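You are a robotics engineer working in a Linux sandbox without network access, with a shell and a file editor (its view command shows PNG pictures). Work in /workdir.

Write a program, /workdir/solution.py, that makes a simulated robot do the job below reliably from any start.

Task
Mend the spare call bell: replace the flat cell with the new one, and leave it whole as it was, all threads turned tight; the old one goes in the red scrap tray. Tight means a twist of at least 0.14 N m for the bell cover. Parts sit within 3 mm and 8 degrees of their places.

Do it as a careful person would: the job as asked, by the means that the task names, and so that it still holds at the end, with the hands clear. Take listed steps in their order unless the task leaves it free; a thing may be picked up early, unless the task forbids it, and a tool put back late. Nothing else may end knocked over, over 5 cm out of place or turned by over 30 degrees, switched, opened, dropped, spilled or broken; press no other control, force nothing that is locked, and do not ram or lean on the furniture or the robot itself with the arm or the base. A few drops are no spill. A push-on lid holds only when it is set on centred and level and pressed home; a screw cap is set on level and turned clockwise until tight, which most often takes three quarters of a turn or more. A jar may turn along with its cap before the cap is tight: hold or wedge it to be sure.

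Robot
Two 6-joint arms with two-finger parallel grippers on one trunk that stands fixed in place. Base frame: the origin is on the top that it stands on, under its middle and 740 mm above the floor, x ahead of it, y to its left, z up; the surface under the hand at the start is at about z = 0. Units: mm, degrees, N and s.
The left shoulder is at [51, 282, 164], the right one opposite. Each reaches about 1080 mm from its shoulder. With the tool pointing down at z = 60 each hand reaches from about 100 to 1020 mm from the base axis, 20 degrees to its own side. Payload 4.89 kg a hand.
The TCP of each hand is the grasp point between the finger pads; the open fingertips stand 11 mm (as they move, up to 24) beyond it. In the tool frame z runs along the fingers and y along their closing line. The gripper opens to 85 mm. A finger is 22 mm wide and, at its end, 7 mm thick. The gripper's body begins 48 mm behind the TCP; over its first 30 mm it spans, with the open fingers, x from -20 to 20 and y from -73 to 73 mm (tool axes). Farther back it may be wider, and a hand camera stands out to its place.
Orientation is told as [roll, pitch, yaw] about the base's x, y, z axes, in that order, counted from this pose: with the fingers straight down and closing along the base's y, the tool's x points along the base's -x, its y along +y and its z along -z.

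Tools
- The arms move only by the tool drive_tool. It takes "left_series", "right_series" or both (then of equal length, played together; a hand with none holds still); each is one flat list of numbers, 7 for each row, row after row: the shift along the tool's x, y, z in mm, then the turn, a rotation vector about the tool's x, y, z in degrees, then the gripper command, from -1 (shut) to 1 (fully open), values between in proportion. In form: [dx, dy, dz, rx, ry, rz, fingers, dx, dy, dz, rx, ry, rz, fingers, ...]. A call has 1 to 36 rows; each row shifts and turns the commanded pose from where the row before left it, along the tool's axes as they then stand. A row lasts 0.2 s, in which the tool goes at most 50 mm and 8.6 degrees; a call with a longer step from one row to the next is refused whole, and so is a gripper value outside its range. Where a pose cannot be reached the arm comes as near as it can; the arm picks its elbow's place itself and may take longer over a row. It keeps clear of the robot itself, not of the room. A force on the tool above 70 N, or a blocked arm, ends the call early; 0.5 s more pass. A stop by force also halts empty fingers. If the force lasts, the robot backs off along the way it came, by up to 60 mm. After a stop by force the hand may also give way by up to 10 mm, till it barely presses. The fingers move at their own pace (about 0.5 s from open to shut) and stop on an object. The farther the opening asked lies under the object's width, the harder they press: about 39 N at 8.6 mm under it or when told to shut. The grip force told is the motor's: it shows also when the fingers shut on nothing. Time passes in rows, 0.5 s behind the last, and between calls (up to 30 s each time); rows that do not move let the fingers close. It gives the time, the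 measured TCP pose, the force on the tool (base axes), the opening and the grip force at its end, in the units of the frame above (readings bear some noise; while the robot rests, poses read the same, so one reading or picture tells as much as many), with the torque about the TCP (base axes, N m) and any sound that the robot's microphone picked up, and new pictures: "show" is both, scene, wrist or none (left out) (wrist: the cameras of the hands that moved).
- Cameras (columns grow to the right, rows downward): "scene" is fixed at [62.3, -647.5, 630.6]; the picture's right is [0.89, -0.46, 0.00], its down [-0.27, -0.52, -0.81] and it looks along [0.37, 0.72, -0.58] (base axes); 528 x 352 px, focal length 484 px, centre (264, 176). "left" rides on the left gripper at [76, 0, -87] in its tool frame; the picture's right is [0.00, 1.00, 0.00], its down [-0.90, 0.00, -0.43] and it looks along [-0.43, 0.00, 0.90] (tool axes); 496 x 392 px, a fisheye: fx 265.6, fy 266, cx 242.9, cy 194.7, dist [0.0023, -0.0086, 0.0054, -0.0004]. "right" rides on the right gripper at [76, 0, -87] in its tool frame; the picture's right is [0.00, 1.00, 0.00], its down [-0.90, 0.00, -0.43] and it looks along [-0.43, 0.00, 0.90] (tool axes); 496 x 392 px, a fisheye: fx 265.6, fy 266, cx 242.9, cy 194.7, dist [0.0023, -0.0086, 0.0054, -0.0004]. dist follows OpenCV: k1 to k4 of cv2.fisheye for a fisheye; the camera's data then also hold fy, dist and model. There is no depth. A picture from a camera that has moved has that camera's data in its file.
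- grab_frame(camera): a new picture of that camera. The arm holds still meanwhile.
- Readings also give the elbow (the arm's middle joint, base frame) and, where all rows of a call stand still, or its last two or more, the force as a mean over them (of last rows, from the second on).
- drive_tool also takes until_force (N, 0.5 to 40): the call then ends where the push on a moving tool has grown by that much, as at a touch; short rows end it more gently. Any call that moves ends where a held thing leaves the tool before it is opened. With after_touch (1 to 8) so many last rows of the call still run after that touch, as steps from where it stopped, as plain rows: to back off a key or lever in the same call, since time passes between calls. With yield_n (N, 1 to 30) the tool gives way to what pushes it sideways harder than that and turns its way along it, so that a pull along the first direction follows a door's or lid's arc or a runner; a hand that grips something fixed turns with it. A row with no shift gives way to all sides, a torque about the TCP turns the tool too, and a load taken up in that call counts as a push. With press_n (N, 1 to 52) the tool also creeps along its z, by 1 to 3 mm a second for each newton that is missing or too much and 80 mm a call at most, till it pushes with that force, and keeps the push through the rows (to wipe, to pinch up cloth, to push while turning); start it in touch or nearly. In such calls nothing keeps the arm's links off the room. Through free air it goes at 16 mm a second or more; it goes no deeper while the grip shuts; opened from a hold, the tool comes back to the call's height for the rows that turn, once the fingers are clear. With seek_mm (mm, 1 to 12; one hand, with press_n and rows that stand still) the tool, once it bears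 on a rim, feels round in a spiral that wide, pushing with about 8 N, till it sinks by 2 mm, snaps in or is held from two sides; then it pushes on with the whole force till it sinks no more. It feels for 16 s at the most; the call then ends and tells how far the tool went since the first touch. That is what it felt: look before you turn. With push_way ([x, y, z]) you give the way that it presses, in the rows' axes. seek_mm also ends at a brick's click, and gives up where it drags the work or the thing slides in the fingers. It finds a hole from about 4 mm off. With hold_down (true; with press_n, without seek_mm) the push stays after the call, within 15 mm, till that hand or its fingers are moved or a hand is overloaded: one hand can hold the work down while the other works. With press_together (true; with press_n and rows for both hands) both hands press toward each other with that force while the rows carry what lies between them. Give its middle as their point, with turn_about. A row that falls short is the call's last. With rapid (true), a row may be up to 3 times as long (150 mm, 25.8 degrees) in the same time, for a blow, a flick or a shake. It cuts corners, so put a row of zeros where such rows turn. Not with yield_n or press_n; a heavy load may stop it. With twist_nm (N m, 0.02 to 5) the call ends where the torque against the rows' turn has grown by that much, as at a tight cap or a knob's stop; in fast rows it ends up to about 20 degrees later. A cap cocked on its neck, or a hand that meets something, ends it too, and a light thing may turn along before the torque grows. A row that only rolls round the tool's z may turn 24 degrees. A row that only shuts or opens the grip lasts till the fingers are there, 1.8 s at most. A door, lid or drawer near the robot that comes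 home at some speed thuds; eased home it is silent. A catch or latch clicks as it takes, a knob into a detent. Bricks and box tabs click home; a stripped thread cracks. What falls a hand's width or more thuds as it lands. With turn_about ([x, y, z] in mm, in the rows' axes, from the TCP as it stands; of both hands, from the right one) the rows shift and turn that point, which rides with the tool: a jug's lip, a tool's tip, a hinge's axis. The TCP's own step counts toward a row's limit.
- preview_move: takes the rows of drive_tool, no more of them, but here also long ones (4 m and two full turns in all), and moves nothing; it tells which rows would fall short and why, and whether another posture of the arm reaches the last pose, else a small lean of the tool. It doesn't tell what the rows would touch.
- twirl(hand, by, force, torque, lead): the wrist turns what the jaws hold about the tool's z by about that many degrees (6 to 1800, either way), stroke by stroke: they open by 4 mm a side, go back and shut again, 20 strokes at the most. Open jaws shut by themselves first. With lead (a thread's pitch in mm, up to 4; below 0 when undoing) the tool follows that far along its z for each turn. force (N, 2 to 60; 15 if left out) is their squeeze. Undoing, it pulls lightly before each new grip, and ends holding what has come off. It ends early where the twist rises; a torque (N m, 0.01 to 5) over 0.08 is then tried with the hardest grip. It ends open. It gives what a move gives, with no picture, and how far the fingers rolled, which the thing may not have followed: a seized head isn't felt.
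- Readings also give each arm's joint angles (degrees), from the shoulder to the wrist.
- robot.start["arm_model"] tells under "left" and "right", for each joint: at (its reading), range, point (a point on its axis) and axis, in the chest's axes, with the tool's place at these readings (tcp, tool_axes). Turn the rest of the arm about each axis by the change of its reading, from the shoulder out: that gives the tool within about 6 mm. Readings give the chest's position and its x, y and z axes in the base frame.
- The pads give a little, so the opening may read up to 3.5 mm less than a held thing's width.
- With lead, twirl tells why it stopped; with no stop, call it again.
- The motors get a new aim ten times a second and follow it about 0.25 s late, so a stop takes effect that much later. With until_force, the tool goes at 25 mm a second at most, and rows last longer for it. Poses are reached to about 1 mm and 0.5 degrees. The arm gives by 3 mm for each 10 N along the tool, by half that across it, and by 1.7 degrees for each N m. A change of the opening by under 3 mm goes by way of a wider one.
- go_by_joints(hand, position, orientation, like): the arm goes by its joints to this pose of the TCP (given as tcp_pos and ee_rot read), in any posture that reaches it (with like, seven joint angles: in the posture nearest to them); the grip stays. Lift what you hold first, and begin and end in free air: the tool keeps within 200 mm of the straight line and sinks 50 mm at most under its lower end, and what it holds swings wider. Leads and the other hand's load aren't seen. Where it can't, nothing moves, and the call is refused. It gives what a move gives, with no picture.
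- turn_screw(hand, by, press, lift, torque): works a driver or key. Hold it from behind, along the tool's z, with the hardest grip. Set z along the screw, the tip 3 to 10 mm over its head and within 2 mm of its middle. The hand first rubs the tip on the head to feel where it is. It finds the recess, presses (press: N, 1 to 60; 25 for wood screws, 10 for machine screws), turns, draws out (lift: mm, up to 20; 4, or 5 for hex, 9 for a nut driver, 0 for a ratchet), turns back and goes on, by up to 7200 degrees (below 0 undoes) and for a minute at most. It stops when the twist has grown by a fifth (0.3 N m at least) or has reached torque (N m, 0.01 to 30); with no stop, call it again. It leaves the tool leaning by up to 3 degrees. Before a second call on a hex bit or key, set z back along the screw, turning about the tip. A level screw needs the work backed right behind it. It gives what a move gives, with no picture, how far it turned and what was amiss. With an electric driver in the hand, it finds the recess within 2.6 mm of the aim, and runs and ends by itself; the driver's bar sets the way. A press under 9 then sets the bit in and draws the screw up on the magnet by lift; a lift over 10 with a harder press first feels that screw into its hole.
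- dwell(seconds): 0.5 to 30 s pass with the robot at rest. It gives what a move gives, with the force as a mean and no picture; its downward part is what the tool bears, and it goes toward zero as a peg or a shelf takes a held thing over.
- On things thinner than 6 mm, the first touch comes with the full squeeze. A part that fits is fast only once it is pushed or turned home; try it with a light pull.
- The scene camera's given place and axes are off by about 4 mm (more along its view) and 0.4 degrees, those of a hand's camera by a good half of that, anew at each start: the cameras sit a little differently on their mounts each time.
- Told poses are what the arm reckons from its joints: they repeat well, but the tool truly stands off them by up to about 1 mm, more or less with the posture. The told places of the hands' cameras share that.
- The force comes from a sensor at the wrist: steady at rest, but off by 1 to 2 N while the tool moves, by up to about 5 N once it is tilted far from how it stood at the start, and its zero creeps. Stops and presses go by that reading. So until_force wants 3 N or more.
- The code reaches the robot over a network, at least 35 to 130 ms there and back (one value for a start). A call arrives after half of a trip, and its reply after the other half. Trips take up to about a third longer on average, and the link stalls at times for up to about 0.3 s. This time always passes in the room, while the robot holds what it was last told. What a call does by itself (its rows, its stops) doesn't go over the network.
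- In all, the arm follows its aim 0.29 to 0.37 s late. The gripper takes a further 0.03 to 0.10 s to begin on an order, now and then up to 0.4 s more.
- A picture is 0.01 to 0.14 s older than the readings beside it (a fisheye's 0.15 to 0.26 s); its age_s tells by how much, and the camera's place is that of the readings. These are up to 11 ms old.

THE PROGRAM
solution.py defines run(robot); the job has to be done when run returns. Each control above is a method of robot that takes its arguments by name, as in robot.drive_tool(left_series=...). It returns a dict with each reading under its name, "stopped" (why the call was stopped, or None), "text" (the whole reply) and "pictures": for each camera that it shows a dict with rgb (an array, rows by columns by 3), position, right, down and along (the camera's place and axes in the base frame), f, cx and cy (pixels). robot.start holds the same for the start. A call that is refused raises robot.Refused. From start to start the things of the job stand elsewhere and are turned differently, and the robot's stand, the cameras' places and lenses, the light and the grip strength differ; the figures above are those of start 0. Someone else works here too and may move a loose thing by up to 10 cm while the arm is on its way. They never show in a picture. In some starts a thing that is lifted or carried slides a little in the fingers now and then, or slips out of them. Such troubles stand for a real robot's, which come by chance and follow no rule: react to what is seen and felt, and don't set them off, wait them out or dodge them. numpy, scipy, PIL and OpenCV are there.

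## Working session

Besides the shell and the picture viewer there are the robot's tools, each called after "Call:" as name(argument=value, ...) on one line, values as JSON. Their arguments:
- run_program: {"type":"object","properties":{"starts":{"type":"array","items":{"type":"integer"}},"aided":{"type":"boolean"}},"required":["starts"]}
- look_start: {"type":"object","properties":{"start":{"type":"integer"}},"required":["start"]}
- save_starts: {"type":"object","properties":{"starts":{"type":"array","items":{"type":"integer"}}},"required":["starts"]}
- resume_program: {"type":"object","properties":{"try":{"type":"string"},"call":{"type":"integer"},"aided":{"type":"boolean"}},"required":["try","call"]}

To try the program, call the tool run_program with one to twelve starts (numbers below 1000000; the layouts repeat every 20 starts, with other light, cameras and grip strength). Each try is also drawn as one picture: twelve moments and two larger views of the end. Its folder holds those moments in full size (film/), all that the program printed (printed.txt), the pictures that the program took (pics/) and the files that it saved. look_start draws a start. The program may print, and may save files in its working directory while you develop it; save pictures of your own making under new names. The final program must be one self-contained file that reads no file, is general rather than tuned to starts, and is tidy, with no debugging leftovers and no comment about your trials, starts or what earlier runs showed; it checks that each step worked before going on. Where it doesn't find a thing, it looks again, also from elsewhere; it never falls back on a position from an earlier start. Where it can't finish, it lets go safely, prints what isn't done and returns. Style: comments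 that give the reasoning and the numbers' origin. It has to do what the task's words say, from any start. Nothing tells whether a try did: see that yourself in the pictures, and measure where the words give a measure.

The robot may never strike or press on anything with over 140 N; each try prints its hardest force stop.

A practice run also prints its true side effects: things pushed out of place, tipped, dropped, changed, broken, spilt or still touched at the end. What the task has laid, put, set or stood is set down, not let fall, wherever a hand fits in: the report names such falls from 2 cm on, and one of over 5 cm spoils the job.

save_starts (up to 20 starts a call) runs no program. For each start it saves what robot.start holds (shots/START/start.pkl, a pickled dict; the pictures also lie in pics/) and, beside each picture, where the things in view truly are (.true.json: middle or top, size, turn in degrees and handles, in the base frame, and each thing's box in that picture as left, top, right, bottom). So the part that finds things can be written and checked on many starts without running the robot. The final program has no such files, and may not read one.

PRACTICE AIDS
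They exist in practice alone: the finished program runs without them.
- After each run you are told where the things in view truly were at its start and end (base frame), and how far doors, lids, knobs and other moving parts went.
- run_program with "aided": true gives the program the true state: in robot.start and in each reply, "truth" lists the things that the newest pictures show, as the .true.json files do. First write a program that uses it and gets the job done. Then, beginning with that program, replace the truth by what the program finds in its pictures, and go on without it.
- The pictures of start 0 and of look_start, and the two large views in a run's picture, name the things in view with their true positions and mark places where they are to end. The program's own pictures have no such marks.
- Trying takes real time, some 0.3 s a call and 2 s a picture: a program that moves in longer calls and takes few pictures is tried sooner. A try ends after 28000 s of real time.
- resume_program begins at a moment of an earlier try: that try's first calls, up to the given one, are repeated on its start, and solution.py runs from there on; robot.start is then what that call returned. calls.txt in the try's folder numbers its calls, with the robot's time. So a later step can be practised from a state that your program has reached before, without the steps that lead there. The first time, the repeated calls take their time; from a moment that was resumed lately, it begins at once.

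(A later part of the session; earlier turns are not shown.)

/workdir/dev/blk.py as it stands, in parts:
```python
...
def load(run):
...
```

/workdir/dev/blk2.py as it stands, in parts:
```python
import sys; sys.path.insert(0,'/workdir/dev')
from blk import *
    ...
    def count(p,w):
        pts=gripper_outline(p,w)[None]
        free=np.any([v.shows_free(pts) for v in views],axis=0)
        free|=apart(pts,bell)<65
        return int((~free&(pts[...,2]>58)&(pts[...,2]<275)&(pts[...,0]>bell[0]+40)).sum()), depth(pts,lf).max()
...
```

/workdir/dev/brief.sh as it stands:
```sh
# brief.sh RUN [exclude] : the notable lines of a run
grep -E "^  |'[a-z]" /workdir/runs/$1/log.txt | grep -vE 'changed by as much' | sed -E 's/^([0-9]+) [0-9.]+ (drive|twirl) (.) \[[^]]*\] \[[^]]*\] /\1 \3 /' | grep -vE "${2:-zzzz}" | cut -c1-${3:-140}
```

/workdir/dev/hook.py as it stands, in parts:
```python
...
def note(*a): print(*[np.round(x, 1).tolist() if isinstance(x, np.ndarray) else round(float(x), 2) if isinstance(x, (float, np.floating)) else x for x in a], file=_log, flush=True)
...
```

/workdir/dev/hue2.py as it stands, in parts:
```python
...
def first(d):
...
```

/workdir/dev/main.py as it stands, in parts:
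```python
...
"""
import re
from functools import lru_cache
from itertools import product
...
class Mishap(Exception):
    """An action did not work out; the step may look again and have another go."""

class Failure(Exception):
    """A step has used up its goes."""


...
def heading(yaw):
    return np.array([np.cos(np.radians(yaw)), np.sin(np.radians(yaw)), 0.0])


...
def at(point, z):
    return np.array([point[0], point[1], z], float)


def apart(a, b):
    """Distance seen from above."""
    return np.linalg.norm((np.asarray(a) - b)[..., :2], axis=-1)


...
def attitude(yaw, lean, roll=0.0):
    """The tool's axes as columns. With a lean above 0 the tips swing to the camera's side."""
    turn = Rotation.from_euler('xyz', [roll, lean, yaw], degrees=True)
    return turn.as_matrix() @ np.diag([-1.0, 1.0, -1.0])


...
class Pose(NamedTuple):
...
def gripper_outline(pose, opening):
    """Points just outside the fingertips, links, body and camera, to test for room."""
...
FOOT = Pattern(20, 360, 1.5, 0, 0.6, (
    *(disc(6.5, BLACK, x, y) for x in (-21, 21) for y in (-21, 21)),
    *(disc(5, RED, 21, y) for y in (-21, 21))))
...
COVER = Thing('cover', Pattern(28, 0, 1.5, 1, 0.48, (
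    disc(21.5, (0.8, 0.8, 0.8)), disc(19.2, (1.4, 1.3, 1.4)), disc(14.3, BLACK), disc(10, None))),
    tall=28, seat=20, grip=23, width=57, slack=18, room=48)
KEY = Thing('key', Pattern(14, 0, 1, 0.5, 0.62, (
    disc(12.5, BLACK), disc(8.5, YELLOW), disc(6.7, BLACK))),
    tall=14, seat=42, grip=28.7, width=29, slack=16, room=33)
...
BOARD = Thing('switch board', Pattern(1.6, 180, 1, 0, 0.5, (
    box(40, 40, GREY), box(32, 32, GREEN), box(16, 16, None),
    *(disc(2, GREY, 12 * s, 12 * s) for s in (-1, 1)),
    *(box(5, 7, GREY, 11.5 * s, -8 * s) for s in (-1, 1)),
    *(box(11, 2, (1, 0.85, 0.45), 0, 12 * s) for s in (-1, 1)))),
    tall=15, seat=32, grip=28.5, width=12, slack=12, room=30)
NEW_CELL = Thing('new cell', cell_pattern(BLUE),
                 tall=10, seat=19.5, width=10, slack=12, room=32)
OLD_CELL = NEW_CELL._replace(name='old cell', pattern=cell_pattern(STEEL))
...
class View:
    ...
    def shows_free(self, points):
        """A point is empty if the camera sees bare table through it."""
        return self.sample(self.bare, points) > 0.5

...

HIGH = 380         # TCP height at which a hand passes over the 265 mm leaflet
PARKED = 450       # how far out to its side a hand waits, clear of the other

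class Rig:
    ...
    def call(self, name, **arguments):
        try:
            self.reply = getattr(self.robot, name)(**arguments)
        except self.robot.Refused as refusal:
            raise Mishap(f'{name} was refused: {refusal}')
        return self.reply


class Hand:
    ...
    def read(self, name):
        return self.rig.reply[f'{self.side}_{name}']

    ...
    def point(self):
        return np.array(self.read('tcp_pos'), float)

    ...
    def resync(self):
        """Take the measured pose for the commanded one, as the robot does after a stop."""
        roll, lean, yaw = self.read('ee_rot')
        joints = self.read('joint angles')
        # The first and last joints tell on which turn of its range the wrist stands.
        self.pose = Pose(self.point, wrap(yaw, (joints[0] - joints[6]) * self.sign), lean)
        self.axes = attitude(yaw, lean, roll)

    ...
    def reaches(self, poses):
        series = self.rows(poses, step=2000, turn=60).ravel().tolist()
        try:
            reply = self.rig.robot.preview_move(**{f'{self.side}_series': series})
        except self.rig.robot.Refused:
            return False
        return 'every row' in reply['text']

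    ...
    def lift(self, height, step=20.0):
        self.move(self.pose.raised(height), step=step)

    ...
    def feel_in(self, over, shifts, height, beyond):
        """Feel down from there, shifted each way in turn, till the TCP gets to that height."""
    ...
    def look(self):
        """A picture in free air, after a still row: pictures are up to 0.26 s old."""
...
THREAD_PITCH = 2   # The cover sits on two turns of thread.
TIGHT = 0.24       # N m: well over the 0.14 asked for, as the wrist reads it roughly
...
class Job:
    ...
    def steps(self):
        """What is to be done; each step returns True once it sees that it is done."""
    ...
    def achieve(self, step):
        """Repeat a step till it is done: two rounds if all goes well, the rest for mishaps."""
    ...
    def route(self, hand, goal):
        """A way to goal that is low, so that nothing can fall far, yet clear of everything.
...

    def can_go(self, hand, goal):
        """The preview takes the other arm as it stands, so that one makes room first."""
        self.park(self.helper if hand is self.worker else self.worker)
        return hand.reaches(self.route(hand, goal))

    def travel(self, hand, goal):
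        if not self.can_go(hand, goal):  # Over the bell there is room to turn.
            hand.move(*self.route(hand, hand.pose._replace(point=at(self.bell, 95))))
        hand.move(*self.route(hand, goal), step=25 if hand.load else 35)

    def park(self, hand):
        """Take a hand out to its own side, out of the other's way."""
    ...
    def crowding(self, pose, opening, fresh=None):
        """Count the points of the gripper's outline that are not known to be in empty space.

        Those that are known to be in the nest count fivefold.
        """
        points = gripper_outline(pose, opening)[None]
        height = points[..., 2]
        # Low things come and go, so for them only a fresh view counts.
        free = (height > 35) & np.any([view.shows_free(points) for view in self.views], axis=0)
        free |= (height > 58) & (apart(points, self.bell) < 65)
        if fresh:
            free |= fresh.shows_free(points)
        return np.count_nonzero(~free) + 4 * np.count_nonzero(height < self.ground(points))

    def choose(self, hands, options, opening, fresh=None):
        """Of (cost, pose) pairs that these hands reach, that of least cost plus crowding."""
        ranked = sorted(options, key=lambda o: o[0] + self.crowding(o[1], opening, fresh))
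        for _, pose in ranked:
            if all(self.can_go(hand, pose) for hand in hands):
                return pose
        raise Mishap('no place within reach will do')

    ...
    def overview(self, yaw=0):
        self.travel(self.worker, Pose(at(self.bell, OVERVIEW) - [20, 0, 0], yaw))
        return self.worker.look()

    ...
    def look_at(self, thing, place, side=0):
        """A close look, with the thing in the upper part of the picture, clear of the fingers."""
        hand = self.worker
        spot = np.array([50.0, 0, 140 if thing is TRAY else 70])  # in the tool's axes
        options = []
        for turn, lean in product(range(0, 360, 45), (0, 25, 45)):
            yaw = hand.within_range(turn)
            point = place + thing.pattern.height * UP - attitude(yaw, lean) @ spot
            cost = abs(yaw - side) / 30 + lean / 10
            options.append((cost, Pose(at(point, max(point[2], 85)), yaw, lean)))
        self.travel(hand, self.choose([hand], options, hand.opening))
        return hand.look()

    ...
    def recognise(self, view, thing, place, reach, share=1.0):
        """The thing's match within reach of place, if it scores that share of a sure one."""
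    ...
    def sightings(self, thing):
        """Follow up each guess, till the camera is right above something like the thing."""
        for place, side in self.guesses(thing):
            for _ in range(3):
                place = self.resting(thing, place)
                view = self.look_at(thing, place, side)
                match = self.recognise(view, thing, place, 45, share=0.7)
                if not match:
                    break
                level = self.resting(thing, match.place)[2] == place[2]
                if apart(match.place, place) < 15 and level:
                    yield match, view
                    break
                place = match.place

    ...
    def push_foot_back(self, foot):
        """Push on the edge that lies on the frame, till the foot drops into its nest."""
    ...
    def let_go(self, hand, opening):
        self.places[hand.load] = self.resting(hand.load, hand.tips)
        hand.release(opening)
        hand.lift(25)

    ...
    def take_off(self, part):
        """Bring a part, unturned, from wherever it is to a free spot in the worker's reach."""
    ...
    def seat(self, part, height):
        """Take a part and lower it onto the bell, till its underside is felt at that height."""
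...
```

```bash
cd /workdir; cat > dev/ed.py <<'E'
class Ed:
    def __init__(s,p='/workdir/dev/main.py'): s.p=p; s.s=open(p).read()
    def rep(s,a,b):
        assert s.s.count(a)==1,(s.s.count(a),a); s.s=s.s.replace(a,b)
    def between(s,a,b,new):
        assert s.s.count(a)==1,(s.s.count(a),a); i=s.s.index(a); j=s.s.index(b,i); s.s=s.s[:i]+new+s.s[j:]
    def save(s): open(s.p,'w').write(s.s)
E
python3 - <<'E'
import sys; sys.path.insert(0,'/workdir/dev')
from ed import Ed
e=Ed()
e.rep("import re\n","")
e.rep("HIGH = 380         # TCP height at which a hand passes over the 265 mm leaflet\n",
"LEAFLET = 265      # height of the leaflet, which stands behind the bell\nHIGH = 380         # TCP height at which a hand passes over it\n")
e.between("    def can_go(self","    def travel(",'''    def seen_free(self, points):
        """Which points the views from high up show to be empty; the bell ends at 58 mm."""
        free = np.any([view.shows_free(points) for view in self.views], axis=0)
        return free | (points[..., 2] > 58) & (apart(points, self.bell) < 65)

    def risk(self, goal, opening):
        """How many of the outline's 40 points may meet the leaflet, from the lane to goal.

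        Up to 2 go unseen even in the open, and up to 4 close before the leaflet.
        """
        back = np.arange(0, max(goal.point[0] - self.bell[0], 1), 30)
        points = gripper_outline(goal, opening) - back[:, None, None] * heading(0)
        x, _, z = np.moveaxis(points, -1, 0)
        exposed = (x > self.bell[0] + 40) & (58 < z) & (z < LEAFLET)
        return np.count_nonzero(exposed & ~self.seen_free(points), axis=1).max()

    def can_go(self, hand, goal):
        """The preview takes the other arm as it stands, so that one makes room first."""
        self.park(self.helper if hand is self.worker else self.worker)
        return self.risk(goal, hand.opening) <= 8 and hand.reaches(self.route(hand, goal))

''')
e.between("        free = (height > 35) & np.any(","        if fresh:","        free = (height > 35) & self.seen_free(points)\n")
e.between("            cost = abs(yaw - side) / 30","        self.travel(hand, self.choose([hand], options, hand.opening))",
'''            pose = Pose(at(point, max(point[2], 85)), yaw, lean)
            if self.risk(pose, hand.opening) <= 2:  # A mere look is worth no risk.
                options.append((abs(yaw - side) / 30 + lean / 10, pose))
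''')
e.rep('''                view = self.look_at(thing, place, side)
                match = self.recognise(view, thing, place, 45, share=0.7)
''','''                try:
                    view = self.look_at(thing, place, side)
                except NoWay:  # as for a likeness that is printed on the leaflet
                    break
                match = self.recognise(view, thing, place, 45, share=0.7)
''')
e.rep('''class Failure(Exception):''','''class NoWay(Mishap):
    """No pose that would serve is both safe and within reach."""


class Failure(Exception):''')
e.rep("raise Mishap('no place within reach will do')","raise NoWay('no place within reach will do')")
e.save()
E
cat > dev/blk3.py <<'E'
import sys; sys.path.insert(0,'/workdir/dev')
from blk import *
from blk2 import depth
for run in sorted(glob.glob('/workdir/runs/03[1268]_*')):
    views,bell,poses,lf=load(run)
    j=Job.__new__(Job); j.views=views; j.bell=bell
    looks={int(os.path.basename(f)[:3]) for f in glob.glob(run+'/*.pkl') if f[:-4].split('_')[-1] in ('new','old','key','cover','switch','tray')}
    out=[(n,j.risk(p,w)) for n,p,w in poses]
    left=[]
    for name in ('new cell','scrap tray','bell cover'):
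        t=[v.T[name] for v in views if name in v.T][0]; spot=[50,0,140 if name=='scrap tray' else 70]; k=0
        for yaw,lean in product(range(0,360,45),(0,25,45)):
            pt=np.array(t['centre'])-attitude(yaw,lean)@spot; k+=j.risk(Pose(at(pt,max(pt[2],85)),yaw,lean),85)<=2
        left.append(k)
    print(os.path.basename(run),'max',max(o[1] for o in out),'looks>2',[(n,r) for n,r in out if n in looks and r>2][:6],'options left',left)
E
python3 dev/blk3.py
```

```text
031_start60 max 3 looks>2 [(75, np.int64(3)), (361, np.int64(3)), (385, np.int64(3))] options left [np.int64(19), np.int64(22), np.int64(19)]
031_start73 max 3 looks>2 [(200, np.int64(3))] options left [np.int64(14), np.int64(17), np.int64(23)]
031_start74 max 2 looks>2 [] options left [np.int64(24), np.int64(19), np.int64(19)]
031_start94 max 3 looks>2 [(140, np.int64(3))] options left [np.int64(24), np.int64(19), np.int64(19)]
032_start61 max 2 looks>2 [] options left [np.int64(9), np.int64(24), np.int64(24)]
032_start62 max 3 looks>2 [(400, np.int64(3)), (412, np.int64(3))] options left [np.int64(23), np.int64(14), np.int64(16)]
032_start63 max 3 looks>2 [(79, np.int64(3)), (138, np.int64(3)), (145, np.int64(3)), (326, np.int64(3)), (334, np.int64(3)), (338, np.int64(3))] options left [np.int64(24), np.int64(18), np.int64(21)]
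032_start64 max 3 looks>2 [(141, np.int64(3))] options left [np.int64(24), np.int64(18), np.int64(21)]
032_start65 max 3 looks>2 [(136, np.int64(3))] options left [np.int64(24), np.int64(17), np.int64(18)]
032_start66 max 3 looks>2 [(130, np.int64(3)), (137, np.int64(3))] options left [np.int64(24), np.int64(16), np.int64(17)]
032_start67 max 4 looks>2 [(65, np.int64(3)), (72, np.int64(3)), (296, np.int64(3))] options left [np.int64(24), np.int64(13), np.int64(16)]
032_start68 max 3 looks>2 [(73, np.int64(3)), (365, np.int64(3)), (373, np.int64(3)), (377, np.int64(3)), (401, np.int64(3))] options left [np.int64(24), np.int64(15), np.int64(17)]
032_start69 max 3 looks>2 [] options left [np.int64(12), np.int64(18), np.int64(22)]
032_start70 max 3 looks>2 [(66, np.int64(3)), (135, np.int64(3))] options left [np.int64(24), np.int64(16), np.int64(20)]
032_start71 max 4 looks>2 [(65, np.int64(3)), (72, np.int64(3)), (193, np.int64(3)), (302, np.int64(3)), (306, np.int64(3)), (387, np.int64(3))] options left [np.int64(12), np.int64(13), np.int64(16)]
032_start72 max 3 looks>2 [(70, np.int64(3)), (77, np.int64(3)), (353, np.int64(3)), (378, np.int64(3))] options left [np.int64(20), np.int64(19), np.int64(19)]
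036_start81 max 2 looks>2 [] options left [np.int64(9), np.int64(24), np.int64(24)]
036_start82 max 4 looks>2 [(66, np.int64(3)), (136, np.int64(3)), (335, np.int64(3)), (347, np.int64(3)), (409, np.int64(3))] options left [np.int64(24), np.int64(14), np.int64(16)]
036_start83 max 3 looks>2 [(77, np.int64(3)), (140, np.int64(3))] options left [np.int64(24), np.int64(18), np.int64(21)]
036_start84 max 3 looks>2 [(396, np.int64(3)), (404, np.int64(3))] options left [np.int64(24), np.int64(18), np.int64(21)]
036_start85 max 3 looks>2 [(149, np.int64(3))] options left [np.int64(24), np.int64(18), np.int64(19)]
036_start86 max 3 looks>2 [(65, np.int64(3)), (72, np.int64(3)), (360, np.int64(3)), (382, np.int64(3))] options left [np.int64(24), np.int64(15), np.int64(18)]
036_start87 max 4 looks>2 [(65, np.int64(3)), (72, np.int64(3)), (162, np.int64(3)), (198, np.int64(3)), (267, np.int64(4)), (386, np.int64(3))] options left [np.int64(24), np.int64(14), np.int64(16)]
036_start88 max 3 looks>2 [(72, np.int64(3)), (165, np.int64(3)), (256, np.int64(3)), (276, np.int64(3)), (309, np.int64(3)), (332, np.int64(3))] options left [np.int64(24), np.int64(16), np.int64(19)]
036_start89 max 3 looks>2 [] options left [np.int64(13), np.int64(18), np.int64(22)]
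036_start90 max 3 looks>2 [(64, np.int64(3)), (71, np.int64(3)), (135, np.int64(3)), (323, np.int64(3)), (331, np.int64(3)), (335, np.int64(3))] options left [np.int64(24), np.int64(14), np.int64(19)]
036_start91 max 4 looks>2 [(67, np.int64(3)), (130, np.int64(3)), (137, np.int64(3)), (165, np.int64(3)), (282, np.int64(3)), (305, np.int64(3))] options left [np.int64(16), np.int64(15), np.int64(15)]
036_start92 max 2 looks>2 [] options left [np.int64(21), np.int64(19), np.int64(19)]
038_start100 max 3 looks>2 [(67, np.int64(3)), (74, np.int64(3)), (361, np.int64(3)), (369, np.int64(3)), (373, np.int64(3)), (398, np.int64(3))] options left [np.int64(20), np.int64(22), np.int64(19)]
038_start113 max 4 looks>2 [(193, np.int64(3)), (227, np.int64(4))] options left [np.int64(14), np.int64(18), np.int64(24)]
038_start114 max 3 looks>2 [(194, np.int64(3))] options left [np.int64(24), np.int64(19), np.int64(18)]
038_start115 max 3 looks>2 [(69, np.int64(3)), (76, np.int64(3)), (231, np.int64(3))] options left [np.int64(19), np.int64(13), np.int64(17)]
038_start116 max 3 looks>2 [(75, np.int64(3)), (82, np.int64(3)), (138, np.int64(3)), (378, np.int64(3))] options left [np.int64(11), np.int64(19), np.int64(17)]
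038_start117 max 3 looks>2 [] options left [np.int64(24), np.int64(21), np.int64(16)]
038_start118 max 3 looks>2 [(66, np.int64(3)), (130, np.int64(3)), (137, np.int64(3)), (513, np.int64(3)), (562, np.int64(3))] options left [np.int64(24), np.int64(20), np.int64(17)]
038_start119 max 2 looks>2 [] options left [np.int64(24), np.int64(18), np.int64(22)]
038_start120 max 2 looks>2 [] options left [np.int64(20), np.int64(22), np.int64(20)]
038_start97 max 38 looks>2 [(90, np.int64(30)), (106, np.int64(28)), (422, np.int64(33)), (426, np.int64(35)), (430, np.int64(34)), (438, np.int64(38))] options left [np.int64(24), np.int64(21), np.int64(18)]
038_start98 max 3 looks>2 [(81, np.int64(3))] options left [np.int64(24), np.int64(20), np.int64(17)]
038_start99 max 2 looks>2 [] options left [np.int64(24), np.int64(18), np.int64(22)]
```

```bash
cd /workdir; echo "twirls:"; grep -ho "fingers rolled: [0-9.]*" runs/0[23]*/log.txt | awk '{print int($3)}' | sort -n | tr '\n' ' '; echo; python3 - <<'E'
import glob,re,os,ast,numpy as np,pickle
rows=[]
for run in sorted(glob.glob('/workdir/runs/03[1268]_*')):
    L=open(run+'/log.txt').read().split('\n')
    idx=[i for i,l in enumerate(L) if l.startswith('  == put the key back')]
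    if not idx: continue
    seg=L[idx[-1]:]
    k=[l for l in seg if l.startswith('  see key 0')][0]; f=[l for l in seg if l.startswith('  see foot')][0]
    g=lambda l: np.array(ast.literal_eval(re.search(r'\[.*?\]',l).group(0)))[:2]
    idb=[i for i,l in enumerate(L) if l.startswith('  == put the switch board back')]
    tries=sum(l.startswith('  touch') and 'switch board' in l for l in L[idb[0]:idx[0]])
    segb=L[idb[-1]:]; b=[l for l in segb if l.startswith('  see switch board 0')][0]; fb=[l for l in segb if l.startswith('  see foot')][0]
    rows.append((round(float(np.linalg.norm(g(k)-g(f))),2),os.path.basename(run),(g(k)-g(f)).round(1).tolist(),'board',(g(b)-g(fb)).round(1).tolist(),tries))
for r in sorted(rows)[::-1][:16]: print(*r)
print(np.median([r[0] for r in rows]))
E
```

```text
twirls:
0 0 0 0 304 675 675 686 687 687 687 688 688 689 689 689 690 690 690 690 690 691 691 692 692 693 693 693 693 696 697 699 699 700 701 716 716 716 717 717 718 718 719 720 721 721 721 722 725 725 725 726 726 726 727 727 727 728 728 728 728 728 728 729 729 730 730 730 
1.53 036_start84 [0.8, 1.3] board [0.0, 1.2] 1
1.46 036_start82 [0.4, 1.4] board [0.4, 1.0] 1
1.41 038_start119 [1.0, -1.0] board [0.2, 0.2] 1
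1.2 038_start120 [0.9, 0.8] board [0.4, 0.7] 1
1.02 032_start68 [-0.2, -1.0] board [-0.8, 0.1] 3
1.0 036_start90 [0.6, -0.8] board [0.0, 0.3] 1
0.91 032_start72 [0.1, -0.9] board [-0.3, 0.9] 4
0.89 038_start113 [0.8, 0.4] board [-0.7, 0.4] 1
0.82 032_start66 [0.8, -0.2] board [0.1, 0.6] 1
0.81 038_start98 [-0.4, 0.7] board [-0.2, 1.0] 1
0.81 038_start100 [0.4, 0.7] board [0.0, 0.5] 1
0.76 038_start118 [0.3, -0.7] board [-0.3, 0.4] 4
0.76 036_start88 [-0.3, -0.7] board [-0.4, 0.3] 1
0.72 038_start99 [0.6, 0.4] board [0.3, 0.2] 1
0.71 036_start85 [0.5, -0.5] board [0.1, 0.1] 1
0.67 031_start60 [0.3, -0.6] board [-0.2, 0.5] 1
0.54
```

```bash
cd /workdir; python3 - <<'E'
import sys; sys.path.insert(0,'/workdir/dev')
from ed import Ed
e=Ed()
e.rep("        Up to 2 go unseen even in the open, and up to 4 close before the leaflet.\n",
      "        Up to 4 go unseen even in the open; with the hand in the leaflet it is about 30.\n")
e.rep('''        if not hand.feel_in(over, shifts, home.point[2], beyond=5):
            raise Mishap(''','''        if not hand.feel_in(over, shifts, home.point[2], beyond=5):
            self.distrust_stack()
            raise Mishap(''')
e.rep('''    def sits(self, part):''','''    def distrust_stack(self):
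        """A key or board that has ridden up looks seated from above: have both put on anew."""
        self.seated -= {KEY, BOARD}

    def sits(self, part):''')
e.between("    def put_on(self, part):","    def screw_cover_on",'''    def clear_and_ready(self, part):
        """Have the part on its spot, and the one that goes under it on its seat."""
        self.achieve(lambda: self.take_off(part))
        if part is not BOARD:
            self.achieve(lambda: self.put_on(KEY if part is COVER else BOARD))

    def put_on(self, part):
        if self.sits(part):
            return True
        self.clear_and_ready(part)
        self.seat(part, part.seat)
        self.let_go(self.worker, part.width + part.slack)
        self.seated.add(part)
        return False

''')
e.between("        self.achieve(lambda: self.take_off(COVER))\n        self.achieve(lambda: self.put_on(KEY))","        self.seat(COVER, COVER.seat + 2","        self.clear_and_ready(COVER)\n")
e.between("            text = self.rig.call('twirl'","            if tight:",'''            reply = self.rig.call('twirl', hand=hand.side, by=1080, force=20, lead=THREAD_PITCH,
                                  torque=TIGHT)
            hand.resync()
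            turned += abs(reply.get('fingers rolled', 0))
            tight = 'rose to the torque' in (reply['stopped'] or '')
''')
e.between("        # A cover that binds well before","        return False\n\n    # ---- the cells",'''        # A cover that binds a quarter turn short of its two turns is jammed, not tight.
        if tight and turned > 630:
            self.seated.add(COVER)
        else:
            self.distrust_stack()
''')
e.save()
E
python3 -m pyflakes dev/main.py; awk 'length>100' dev/main.py; sed -n '/    def seat(self/,/# ---- the cells/p' dev/main.py; cat dev/exp.py | head -60
```

```text
    def seat(self, part, height):
        """Take a part and lower it onto the bell, till its underside is felt at that height."""
        foot = self.see_foot(self.look_at(part, at(self.bell, 20)))
        match, view = self.locate(part)
        if not self.on_spot(part, match):
            raise Mishap(f'the {part.name} has been moved')
        turn = wrap(foot.yaw - match.yaw, 0, 180) if part is BOARD else 0.0
        hand, grip = self.part_grip([self.worker], part, match, view, turn)
        self.take(hand, part, grip, grip.pose)
        home = Pose(at(foot.place, height + part.grip), grip.pose.yaw + turn)
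        over = home.raised(self.top(self.bell[None], 30) + 4 - height)
        self.travel(hand, over)
        # Short of its seat a part stands 3 mm or more too high, on pins, plunger or key.
        shifts = [0, *(1.1 * heading(home.yaw + side) for side in (0, 180, 90, 270))]
        if not hand.feel_in(over, shifts, home.point[2], beyond=5):
            self.distrust_stack()
            raise Mishap(f'the {part.name} does not go down on its seat')

    def distrust_stack(self):
        """A key or board that has ridden up looks seated from above: have both put on anew."""
        self.seated -= {KEY, BOARD}

    def sits(self, part):
        """Felt to go home, and seen in its place within half of the 3 mm and 8 degrees."""
        if part not in self.seated:
            return False
        match, view = self.locate(part)
        foot = self.see_foot(view)
        turned = abs(wrap(match.yaw - foot.yaw, 0, 180)) if part is BOARD else 0
        return apart(match.place, foot.place) < 1.5 and turned < 4

    def clear_and_ready(self, part):
        """Have the part on its spot, and the one that goes under it on its seat."""
        self.achieve(lambda: self.take_off(part))
        if part is not BOARD:
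            self.achieve(lambda: self.put_on(KEY if part is COVER else BOARD))

    def put_on(self, part):
        if self.sits(part):
            return True
        self.clear_and_ready(part)
        self.seat(part, part.seat)
        self.let_go(self.worker, part.width + part.slack)
        self.seated.add(part)
        return False

    def screw_cover_on(self):
        hand = self.worker
        if COVER in self.seated:  # The key must show in the middle of its hole.
            cover, view = self.locate(COVER)
            if self.recognise(view, KEY, at(cover.place, KEY.seat), 2):
                return True
        self.clear_and_ready(COVER)
        self.seat(COVER, COVER.seat + 2 * THREAD_PITCH)
        hand.load, self.places[COVER] = None, at(self.bell, COVER.seat)
        turned, tight = 0.0, False
        for _ in range(3):
            reply = self.rig.call('twirl', hand=hand.side, by=1080, force=20, lead=THREAD_PITCH,
                                  torque=TIGHT)
            hand.resync()
            turned += abs(reply.get('fingers rolled', 0))
            tight = 'rose to the torque' in (reply['stopped'] or '')
            if tight:
                break
        hand.grip(COVER.width + COVER.slack)
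        hand.lift(40)
        # A cover that binds a quarter turn short of its two turns is jammed, not tight.
        if tight and turned > 630:
            self.seated.add(COVER)
        else:
            self.distrust_stack()
        return False

    # ---- the cells

def run(robot):
    job = Job(robot); left, right = job.rig.hands
    job.bell = np.array([354.2, 50.9, 0]); job.plus = 270.0; job.sides = np.arange(0, 360, 90.)
    right.mount = np.array([-0.8, -2.2, 2.2, 0.3, -0.2, 0.0]); right.opening = 16; left.opening = 60
    job.places = {BOARD: np.array([315., -41, 0]), KEY: np.array([266., 107, 0]), COVER: np.array([255., -25, 0]), NEW_CELL: at(job.bell, 19.5)}
    job.spots = {k: v for k, v in job.places.items() if k is not NEW_CELL}
    job.views = [job.overview(y) for y in (0, 90, -90)]
    for name, step in job.steps()[6:8]:
        job.achieve(step)
python3.13: No module named pyflakes
```

```bash
cd /workdir; grep -E "^  bell|chose" runs/038_start118/log.txt | head; grep -nE "^(44[0-9]) " runs/038_start118/log.txt | cut -c1-110; sed -n '440,447p' runs/038_start118/calls.txt | cut -c1-120; grep -E "see (key|switch|cover)" runs/038_start118/log.txt | head -12
```

```text
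  bell right [205.1, -1.0, 0.0] 270.0 [1.1, -0.6, 5.1, 0.0, -0.1, -0.1] [47.6, -143.7, 0.0] [186.2, 201.1, 0.0]
  chose [161.1, 85.5, 28.1] -90.0 45 crowd 0
  chose [161.1, 95.0, 26.5] 90.0 0 crowd 16
  chose [113.1, -89.0, 23.0] 0.0 0.0 crowd 0
  chose [117.1, 59.0, 28.7] 0.0 0.0 crowd 0
  chose [165.1, -85.0, 28.5] 1.11 0.0 crowd 0
  chose [184.6, 198.6, 31.1] -90.22 45 crowd 18
  chose [165.1, 85.5, 28.1] -90.0 45 crowd 0
  chose [161.1, 85.5, 28.1] -90.0 45 crowd 0
  chose [161.1, 95.0, 25.7] 180.0 0 crowd 19
430:440 645.7 drive r [205.0, -1.6, 82.6] [0.0, 0.0, 0.4] F [1.1, 0.0, -0.4] w 56.9 18.6 []
431:441 651.6 drive r [204.9, -0.7, 47.2] [0.0, 0.0, 0.5] F [0.9, 0.3, 0.0] w 56.9 18.3 ["stopped in row 26 (r
433:442 685.7 twirl r [205.7, 0.2, 46.0] [0.3, 0.3, 28.5] F [0.2, -0.2, -0.1] w 70.7 0.1 ['fingers rolled: 304
435:443 686.7 drive r [205.7, 0.2, 46.0] [0.3, 0.3, 28.5] F [0.1, -0.5, -0.2] w 75.6 0.1 []
436:444 687.8 drive r [205.2, -0.5, 85.9] [0.3, 0.3, 28.5] F [1.4, -0.3, -0.3] w 75.6 0.1 []
438:447 690.5 drive r [255.1, -0.4, 118.1] [-0.2, 0.0, 0.0] F [0.6, -0.2, -0.3] w 75.6 0.0 []
439:448 691.4 drive r [255.0, -0.4, 118.1] [-0.2, 0.0, 0.0] F [0.6, -0.1, -0.2] w 75.6 0.0 []
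440 645.7 s drive_tool
441 651.6 s drive_tool
442 685.7 s twirl
443 686.7 s drive_tool
444 687.8 s drive_tool
445 688.0 s preview_move
446 688.1 s preview_move
447 690.5 s drive_tool
  see cover 0.71 [204.9, -0.9, 20.0] 0.0
  see cover 0.69 [204.9, -0.9, 20.0] 0.0
  see cover 0.81 [111.8, -89.9, 0.0] 0.0
  see key 0.84 [204.8, -1.9, 42.0] 0.0
  see key 0.84 [205.0, -1.9, 42.0] 0.0
  see key 0.81 [116.5, 58.2, 0.0] 0.0
  see switch board 0.75 [204.9, -1.9, 32.0] 91.11
  see switch board 0.75 [204.9, -1.8, 32.0] 91.11
  see switch board 0.79 [165.6, -85.6, 0.0] 91.11
  see switch board 0.79 [165.5, -85.6, 0.0] -88.89
  see switch board 0.79 [165.4, -85.6, 0.0] -88.89
  see switch board 0.75 [205.3, -0.8, 32.0] -89.78
```

```bash
cd /workdir; cat > dev/exp.py <<'E'


def run(robot):
    job = Job(robot); left, right = job.rig.hands
    job.bell = np.array([205.1, -1.0, 0]); job.plus = 270.0; job.sides = np.arange(0, 360, 90.)
    right.mount = np.array([1.1, -0.6, 5.1, 0.0, -0.1, -0.1]); right.opening = 75; right.table = np.array([-0.14, -0.19])
    job.places = {t: at(job.bell, t.seat) for t in (BOARD, KEY, COVER, NEW_CELL)}
    job.spots = {COVER: np.array([113.1, -89, 23]), KEY: np.array([117.1, 59, 28.7]), BOARD: np.array([165.1, -85, 28.5])}
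    right.lift(175)
    job.views = [right.look()]
    job.views += [job.overview(y) for y in (0, 90, -90)]
    job.achieve(job.steps()[-1][1])
    job.park(right)
    print('done')
E
cat dev/main.py dev/hook.py dev/exp.py > solution.py
```

```text
(no output)
```

Call:
resume_program(try="038_start118", call=444, aided=true)

```text
start 118: the program ran to its end; ended at 1467 s after 531 calls; force stops 0; side effects: none; picture: runs/039_start118/film.png
truly, at the start (base frame, mm): bell key middle [205.0, 0.0, 49.0], turned -90.0 degrees; new cell middle [49.0, -142.0, 5.0], turned -138.0 degrees; bell cover middle [205.0, 0.0, 34.0], turned -90.0 degrees; red scrap tray top [185.0, 200.0, 4.0], turned -90.0 degrees; bell leaflet middle [403.0, 120.0, 133.0], turned -95.0 degrees
truly, at the end (base frame, mm): bell key middle [205.0, 0.0, 49.0], turned 49.0 degrees; bell cover middle [205.0, 0.0, 34.0], turned -63.0 degrees; flat cell middle [183.0, 209.0, 9.0], turned -94.0 degrees; red scrap tray top [185.0, 200.0, 4.0], turned -90.0 degrees; bell leaflet middle [403.0, 120.0, 133.0], turned -95.0 degrees
mishap 192 the switch board does not go down on its seat
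mishap 244 the switch board does not go down on its seat
mishap 292 the switch board does not go down on its seat
mishap 351 the switch board does not go down on its seat
mishap 398 the switch board does not go down on its seat
mishap 428 the foot has ridden up on the frame of its nest
done
```

```bash
cd /workdir; bash dev/brief.sh 039_start118 'chose|  no |see (cover|key)' 110 | head -130
```

```text
  == screw the cover tight
  grip right cover 23.21 [203.2, 0.1, 43.0] 0.0 0.0 57
    T bell key [199.0, -1.0, 50.0] 37.0 9
    T bell cover [202.0, 0.0, 53.0] 26.0 1
  touch r cover tips [105.4, -77.3, 4.2] tcp 24.0
    T bell cover [105.0, -77.0, 14.0] -64.0 0
  grip right key 24.21 [197.8, -2.4, 70.7] 0.0 0.0 29
  touch r key tips [108.9, 79.6, 5.6] tcp 29.3
    T bell key [108.0, 80.0, 7.0] 44.0 0
  see switch board 0.72 [201.6, -2.5, 32.0] -98.67
  see switch board 0.73 [201.8, -2.7, 32.0] 80.89
  grip right switch board 24.86 [201.8, -2.7, 60.5] -9.11 0.0 12
  touch r switch board tips [121.0, -25.2, 3.6] tcp 28.1
    T switch board [120.0, -25.0, 7.0] -100.0 0
    T new cell [206.0, -1.0, 28.0] -89.0 62
    T bell foot [206.0, 0.0, 27.0] -88.0 6
  see switch board 0.78 [119.9, -25.7, 0.0] 80.44
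  see foot 0.85 [206.2, -1.8, 0.0] 271.33
  see switch board 0.78 [120.1, -25.8, 0.0] -99.56
  grip right switch board 18.35 [120.1, -25.8, 28.5] -9.56 0.0 12
  touch r switch board tips [206.3, -1.9, 43.5] tcp 68.0
  touch r switch board tips [207.6, -2.1, 43.7] tcp 68.2
  touch r switch board tips [204.9, -1.6, 43.4] tcp 67.9
  touch r switch board tips [206.3, -0.6, 43.3] tcp 67.8
  touch r switch board tips [206.0, -3.2, 43.5] tcp 68.0
  MISHAP the switch board does not go down on its seat
  touch r switch board tips [119.8, -25.8, 3.4] tcp 27.9
  see switch board 0.78 [119.4, -26.5, 0.0] 80.89
  see foot 0.85 [206.0, -1.6, 0.0] 270.89
  see switch board 0.79 [119.2, -26.5, 0.0] -99.11
  grip right switch board 19.31 [119.2, -26.5, 28.5] -9.11 0.0 12
  touch r switch board tips [205.5, -1.7, 43.5] tcp 68.0
  touch r switch board tips [207.5, -1.2, 43.5] tcp 68.0
  touch r switch board tips [204.8, -1.6, 43.4] tcp 67.9
  touch r switch board tips [205.6, -1.0, 43.3] tcp 67.8
  touch r switch board tips [206.8, -2.7, 43.4] tcp 67.9
  MISHAP the switch board does not go down on its seat
  touch r switch board tips [118.6, -26.6, 3.7] tcp 28.2
  see switch board 0.78 [118.6, -27.4, 0.0] -98.22
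  see foot 0.86 [205.7, -1.6, 0.0] 270.89
  see switch board 0.78 [118.7, -27.1, 0.0] -98.67
  grip right switch board 19.31 [118.7, -27.1, 28.5] -8.67 0.0 12
  touch r switch board tips [205.4, -2.0, 43.5] tcp 68.0
  touch r switch board tips [207.3, -1.4, 43.6] tcp 68.1
  touch r switch board tips [204.3, -1.3, 40.0] tcp 64.5
  touch r switch board tips [206.2, -0.6, 40.1] tcp 64.6
  touch r switch board tips [205.1, -2.7, 43.7] tcp 68.2
  MISHAP the switch board does not go down on its seat
  touch r switch board tips [118.3, -27.5, 3.5] tcp 28.0
    T new cell [207.0, -1.0, 28.0] -91.0 62
    T bell foot [207.0, -1.0, 27.0] -90.0 6
  see switch board 0.78 [118.2, -28.6, 0.0] 82.22
  see foot 0.86 [207.5, -2.1, 0.0] 270.0
  see switch board 0.78 [118.4, -28.3, 0.0] -98.22
  grip right switch board 19.25 [118.4, -28.3, 28.5] -8.22 0.0 12
  touch r switch board tips [207.5, -2.3, 44.1] tcp 68.6
  touch r switch board tips [208.3, -1.8, 44.3] tcp 68.8
  touch r switch board tips [206.9, -1.8, 44.1] tcp 68.6
  touch r switch board tips [207.8, -1.1, 44.0] tcp 68.5
  touch r switch board tips [207.8, -2.8, 43.9] tcp 68.4
  MISHAP the switch board does not go down on its seat
  touch r switch board tips [117.9, -28.2, 4.3] tcp 28.8
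  see switch board 0.79 [118.3, -29.3, 0.0] -97.78
  see foot 0.86 [207.4, -1.9, 0.0] 269.56
  see switch board 0.77 [118.6, -29.0, 0.0] -97.78
  grip right switch board 20.28 [118.6, -29.0, 28.5] -7.78 0.0 12
  touch r switch board tips [207.5, -1.9, 44.1] tcp 68.6
  touch r switch board tips [208.5, -2.2, 44.1] tcp 68.6
  touch r switch board tips [206.3, -1.3, 40.6] tcp 65.1
  touch r switch board tips [207.0, -0.8, 40.8] tcp 65.3
  touch r switch board tips [207.9, -1.9, 40.7] tcp 65.2
  MISHAP the switch board does not go down on its seat
  touch r switch board tips [117.4, -30.3, 3.9] tcp 28.4
    T switch board [117.0, -30.0, 7.0] -98.0 0
  see switch board 0.78 [117.1, -31.1, 0.0] 82.22
  MISHAP the foot has ridden up on the frame of its nest
    T new cell [204.0, -1.0, 25.0] -91.0 56
    T bell foot [204.0, 0.0, 24.0] -90.0 0
  see switch board 0.78 [117.4, -31.4, 0.0] -97.78
  see foot 0.86 [204.5, -1.6, 0.0] 270.0
  see switch board 0.78 [117.2, -31.2, 0.0] -97.33
  grip right switch board 21.25 [117.2, -31.2, 28.5] -7.33 0.0 12
  touch r switch board tips [204.4, -1.0, 36.1] tcp 60.6
    T switch board [204.0, -1.0, 39.0] -91.0 0
  see switch board 0.73 [204.7, -1.8, 32.0] -90.22
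  see foot 0.84 [204.7, -2.1, 0.0] 270.0
  see foot 0.85 [204.7, -2.1, 0.0] 270.0
  grip right key 12.21 [108.4, 78.8, 28.7] 0.0 0.0 29
  touch r key tips [204.7, -1.0, 46.6] tcp 70.3
    T bell key [205.0, -1.0, 49.0] 44.0 0
  see foot 0.83 [204.9, -2.1, 0.0] 270.0
  see foot 0.84 [204.5, -2.1, 0.0] 270.0
  grip right cover 12.21 [103.9, -83.5, 23.0] 0.0 0.0 57
  touch r cover tips [204.4, -0.8, 27.2] tcp 47.0
522 r F [0.9, 0.1, 0.6] w 70.4 0.0 ['fingers rolled: 721.0', 'strokes: 7', 'stopped: the twist at the wrist ro
  twirl {'stopped': 'the twist at the wrist rose to the torque asked for', 'clock': 1448.3, 'fingers rolled': 
  == screw the cover tight
    T bell key [205.0, 0.0, 49.0] 49.0 0
    T bell cover [205.0, 0.0, 34.0] -63.0 0
```

```bash
cd /workdir; python3 - <<'E'
import sys; sys.path.insert(0,'/workdir/dev')
from ed import Ed
e=Ed()
e.rep("        self.seated = set()     # the things that were felt to go home in the bell\n",
      "        self.seated = {FOOT}    # what was felt to go home, and is not in doubt since\n")
e.rep("            self.push_foot_back(foot)\n","            offset = foot.place - self.bell\n            self.push_foot_back(max(self.sides, key=lambda yaw: offset @ heading(yaw)))\n")
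e.between("    def push_foot_back(self","        # The tips pass 2 mm",'''    def push_foot_back(self, yaw):
        """Push on the foot's edge on that side, if it stands up, till it drops into the nest."""
        hand = self.worker
''')
e.between("    def distrust_stack","    def sits(",'''    def distrust_stack(self):
        """A part that has ridden up looks seated from above: build up anew from the foot."""
        self.seated -= {FOOT, BOARD, KEY}

''')
e.rep('''            self.achieve(lambda: self.put_on(KEY if part is COVER else BOARD))
''','''            self.achieve(lambda: self.put_on(KEY if part is COVER else BOARD))
        elif FOOT not in self.seated:
            for yaw in self.sides:
                self.push_foot_back(yaw)
            self.seated.add(FOOT)
''')
e.save()
E
cat dev/main.py dev/hook.py dev/exp.py > solution.py
```

```text
(no output)
```

Call:
resume_program(try="038_start118", call=444, aided=true)

```text
start 118: the program ran to its end; ended at 1095 s after 229 calls; force stops 0; side effects: none; picture: runs/040_start118/film.png
truly, at the start (base frame, mm): bell key middle [205.0, 0.0, 49.0], turned -90.0 degrees; new cell middle [49.0, -142.0, 5.0], turned -138.0 degrees; bell cover middle [205.0, 0.0, 34.0], turned -90.0 degrees; red scrap tray top [185.0, 200.0, 4.0], turned -90.0 degrees; bell leaflet middle [403.0, 120.0, 133.0], turned -95.0 degrees
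truly, at the end (base frame, mm): bell key middle [205.0, -1.0, 49.0], turned 36.0 degrees; bell cover middle [205.0, 0.0, 34.0], turned -68.0 degrees; flat cell middle [183.0, 209.0, 9.0], turned -94.0 degrees; red scrap tray top [185.0, 200.0, 4.0], turned -90.0 degrees; bell leaflet middle [403.0, 120.0, 133.0], turned -95.0 degrees
done
```

```bash
cd /workdir; bash dev/brief.sh 040_start118 'chose|  no |see (cover|key)' 110 | head -70
```

```text
  == screw the cover tight
  grip right cover 23.21 [203.4, -0.1, 43.0] 0.0 0.0 57
    T bell key [204.0, 0.0, 53.0] 34.0 0
    T bell cover [204.0, 0.0, 54.0] 21.0 0
  touch r cover tips [100.6, -69.0, 4.0] tcp 23.8
    T bell cover [101.0, -69.0, 14.0] -69.0 0
  grip right key 24.21 [203.4, -0.4, 70.7] 0.0 0.0 29
  touch r key tips [116.9, 59.3, 1.4] tcp 25.1
    T bell key [117.0, 64.0, 7.0] 34.0 0
  see switch board 0.68 [203.1, -0.0, 32.0] -97.33
  see switch board 0.69 [203.0, 0.5, 32.0] 82.67
  grip right switch board 24.74 [203.0, 0.5, 60.5] -7.33 0.0 12
  touch r None tips [202.4, 0.3, 37.1] tcp 61.3
  touch r switch board tips [161.8, -92.9, 1.8] tcp 26.3
    T switch board [163.0, -93.0, 7.0] -97.0 0
  see switch board 0.82 [162.8, -94.3, 0.0] 83.11
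  see foot 0.86 [204.5, -1.2, 0.0] 270.0
  see switch board 0.82 [162.8, -94.0, 0.0] 83.11
  grip right switch board 17.24 [162.8, -94.0, 28.5] -6.89 0.0 12
  touch r switch board tips [204.3, -1.2, 39.9] tcp 64.4
  touch r switch board tips [205.8, -1.6, 40.0] tcp 64.5
  touch r switch board tips [203.8, -1.0, 36.1] tcp 60.6
    T switch board [204.0, -1.0, 39.0] -90.0 0
  see switch board 0.72 [204.1, -1.4, 32.0] -89.78
  see foot 0.85 [204.5, -1.6, 0.0] 270.0
  see foot 0.85 [204.5, -1.6, 0.0] 270.0
  grip right key 12.21 [117.3, 62.9, 28.7] 0.0 0.0 29
  touch r key tips [204.5, -1.7, 46.3] tcp 70.0
    T bell key [205.0, -2.0, 49.0] 34.0 0
  see foot 0.84 [204.5, -1.9, 0.0] 270.0
  see foot 0.84 [204.9, -1.8, 0.0] 270.0
  grip right cover 12.21 [100.1, -70.3, 23.0] 0.0 0.0 57
  touch r cover tips [205.1, -0.8, 27.9] tcp 47.7
220 r F [1.2, -1.0, -0.3] w 70.4 0.1 ['fingers rolled: 721.0', 'strokes: 7', 'stopped: the twist at the wrist 
  twirl {'stopped': 'the twist at the wrist rose to the torque asked for', 'clock': 1076.7, 'fingers rolled': 
  == screw the cover tight
    T bell cover [205.0, 0.0, 34.0] -68.0 0
```

```bash
cd /workdir; cat > dev/exp.py <<'E'


def run(robot):
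    job = Job(robot)
    job.achieve(job.steps()[0][1])
    # follow every guess, for the things that the leaflet also shows
    for thing in (COVER, KEY, BOARD, OLD_CELL):
        note('  == all guesses', thing.name)
        for match, view in job.sightings(thing):
            note('  sighting', *match)
    job.park(job.worker)
    print('done')
E
cat dev/main.py dev/hook.py dev/exp.py > solution.py
```

```text
(no output)
```

Call:
run_program(starts=[97,87,91,114], aided=true)

```text
start 97: the program ran to its end; ended at 339 s after 183 calls; force stops 0; side effects: none; picture: runs/041_start97/film.png
truly, at the start (base frame, mm): bell key middle [255.0, 50.0, 49.0], turned -90.0 degrees; new cell middle [110.0, -118.0, 8.0], turned 108.0 degrees; bell cover middle [255.0, 50.0, 34.0], turned -90.0 degrees; red scrap tray top [235.0, 250.0, 4.0], turned -90.0 degrees; bell leaflet middle [467.0, 131.0, 133.0], turned -105.0 degrees; bell foot middle [255.0, 50.0, 24.0], turned -90.0 degrees
truly, at the end (base frame, mm): bell key middle [255.0, 50.0, 49.0], turned -90.0 degrees; new cell middle [110.0, -118.0, 8.0], turned 108.0 degrees; bell cover middle [255.0, 50.0, 34.0], turned -90.0 degrees; red scrap tray top [235.0, 250.0, 4.0], turned -90.0 degrees; bell leaflet middle [467.0, 131.0, 133.0], turned -105.0 degrees; scrap tray middle [235.0, 250.0, 15.0], turned -90.0 degrees
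done

start 87: the program ran to its end; ended at 317 s after 184 calls; force stops 0; side effects: none; picture: runs/041_start87/film.png
truly, at the start (base frame, mm): bell key middle [355.0, 50.0, 49.0], turned -90.0 degrees; new cell middle [269.0, -172.0, 5.0], turned -158.0 degrees; bell cover middle [355.0, 50.0, 34.0], turned -90.0 degrees; red scrap tray top [335.0, 250.0, 4.0], turned -90.0 degrees; bell leaflet middle [535.0, 106.0, 133.0], turned -101.0 degrees; cell rest middle [335.0, -110.0, 5.0], turned -90.0 degrees; scrap tray middle [335.0, 250.0, 15.0], turned -90.0 degrees; bell foot middle [355.0, 50.0, 24.0], turned -90.0 degrees
truly, at the end (base frame, mm): bell key middle [355.0, 50.0, 49.0], turned -90.0 degrees; new cell middle [269.0, -172.0, 5.0], turned -158.0 degrees; bell cover middle [355.0, 50.0, 34.0], turned -90.0 degrees; red scrap tray top [335.0, 250.0, 4.0], turned -90.0 degrees; scrap tray middle [335.0, 250.0, 15.0], turned -90.0 degrees
done

start 91: the program ran to its end; ended at 337 s after 182 calls; force stops 0; side effects: none; picture: runs/041_start91/film.png
truly, at the start (base frame, mm): bell key middle [355.0, 50.0, 49.0], turned -90.0 degrees; new cell middle [444.0, -174.0, 5.0], turned -100.0 degrees; bell cover middle [355.0, 50.0, 34.0], turned -90.0 degrees; red scrap tray top [335.0, 250.0, 4.0], turned -90.0 degrees; bell leaflet middle [552.0, 174.0, 133.0], turned -102.0 degrees; cell rest middle [335.0, -110.0, 5.0], turned -90.0 degrees; bell foot middle [355.0, 50.0, 24.0], turned -90.0 degrees; scrap tray middle [335.0, 250.0, 15.0], turned -90.0 degrees
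truly, at the end (base frame, mm): bell key middle [355.0, 50.0, 49.0], turned -90.0 degrees; new cell middle [444.0, -174.0, 5.0], turned -100.0 degrees; bell cover middle [355.0, 50.0, 34.0], turned -90.0 degrees; red scrap tray top [335.0, 250.0, 4.0], turned -90.0 degrees; scrap tray middle [335.0, 250.0, 15.0], turned -90.0 degrees; bell leaflet middle [552.0, 174.0, 133.0], turned -102.0 degrees
done

start 114: the program ran to its end; ended at 374 s after 234 calls; force stops 0; side effects: none; picture: runs/041_start114/film.png
truly, at the start (base frame, mm): bell key middle [255.0, -100.0, 49.0], turned -90.0 degrees; bell cover middle [255.0, -100.0, 34.0], turned -90.0 degrees; red scrap tray top [235.0, 100.0, 4.0], turned -90.0 degrees; bell leaflet middle [460.0, -40.0, 133.0], turned -86.0 degrees
truly, at the end (base frame, mm): bell key middle [255.0, -100.0, 49.0], turned -90.0 degrees; bell cover middle [255.0, -100.0, 34.0], turned -90.0 degrees; red scrap tray top [235.0, 100.0, 4.0], turned -90.0 degrees; cell rest middle [235.0, -260.0, 5.0], turned -90.0 degrees
mishap 65 no place within reach will do
mishap 82 no place within reach will do
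mishap 100 no place within reach will do
done
```

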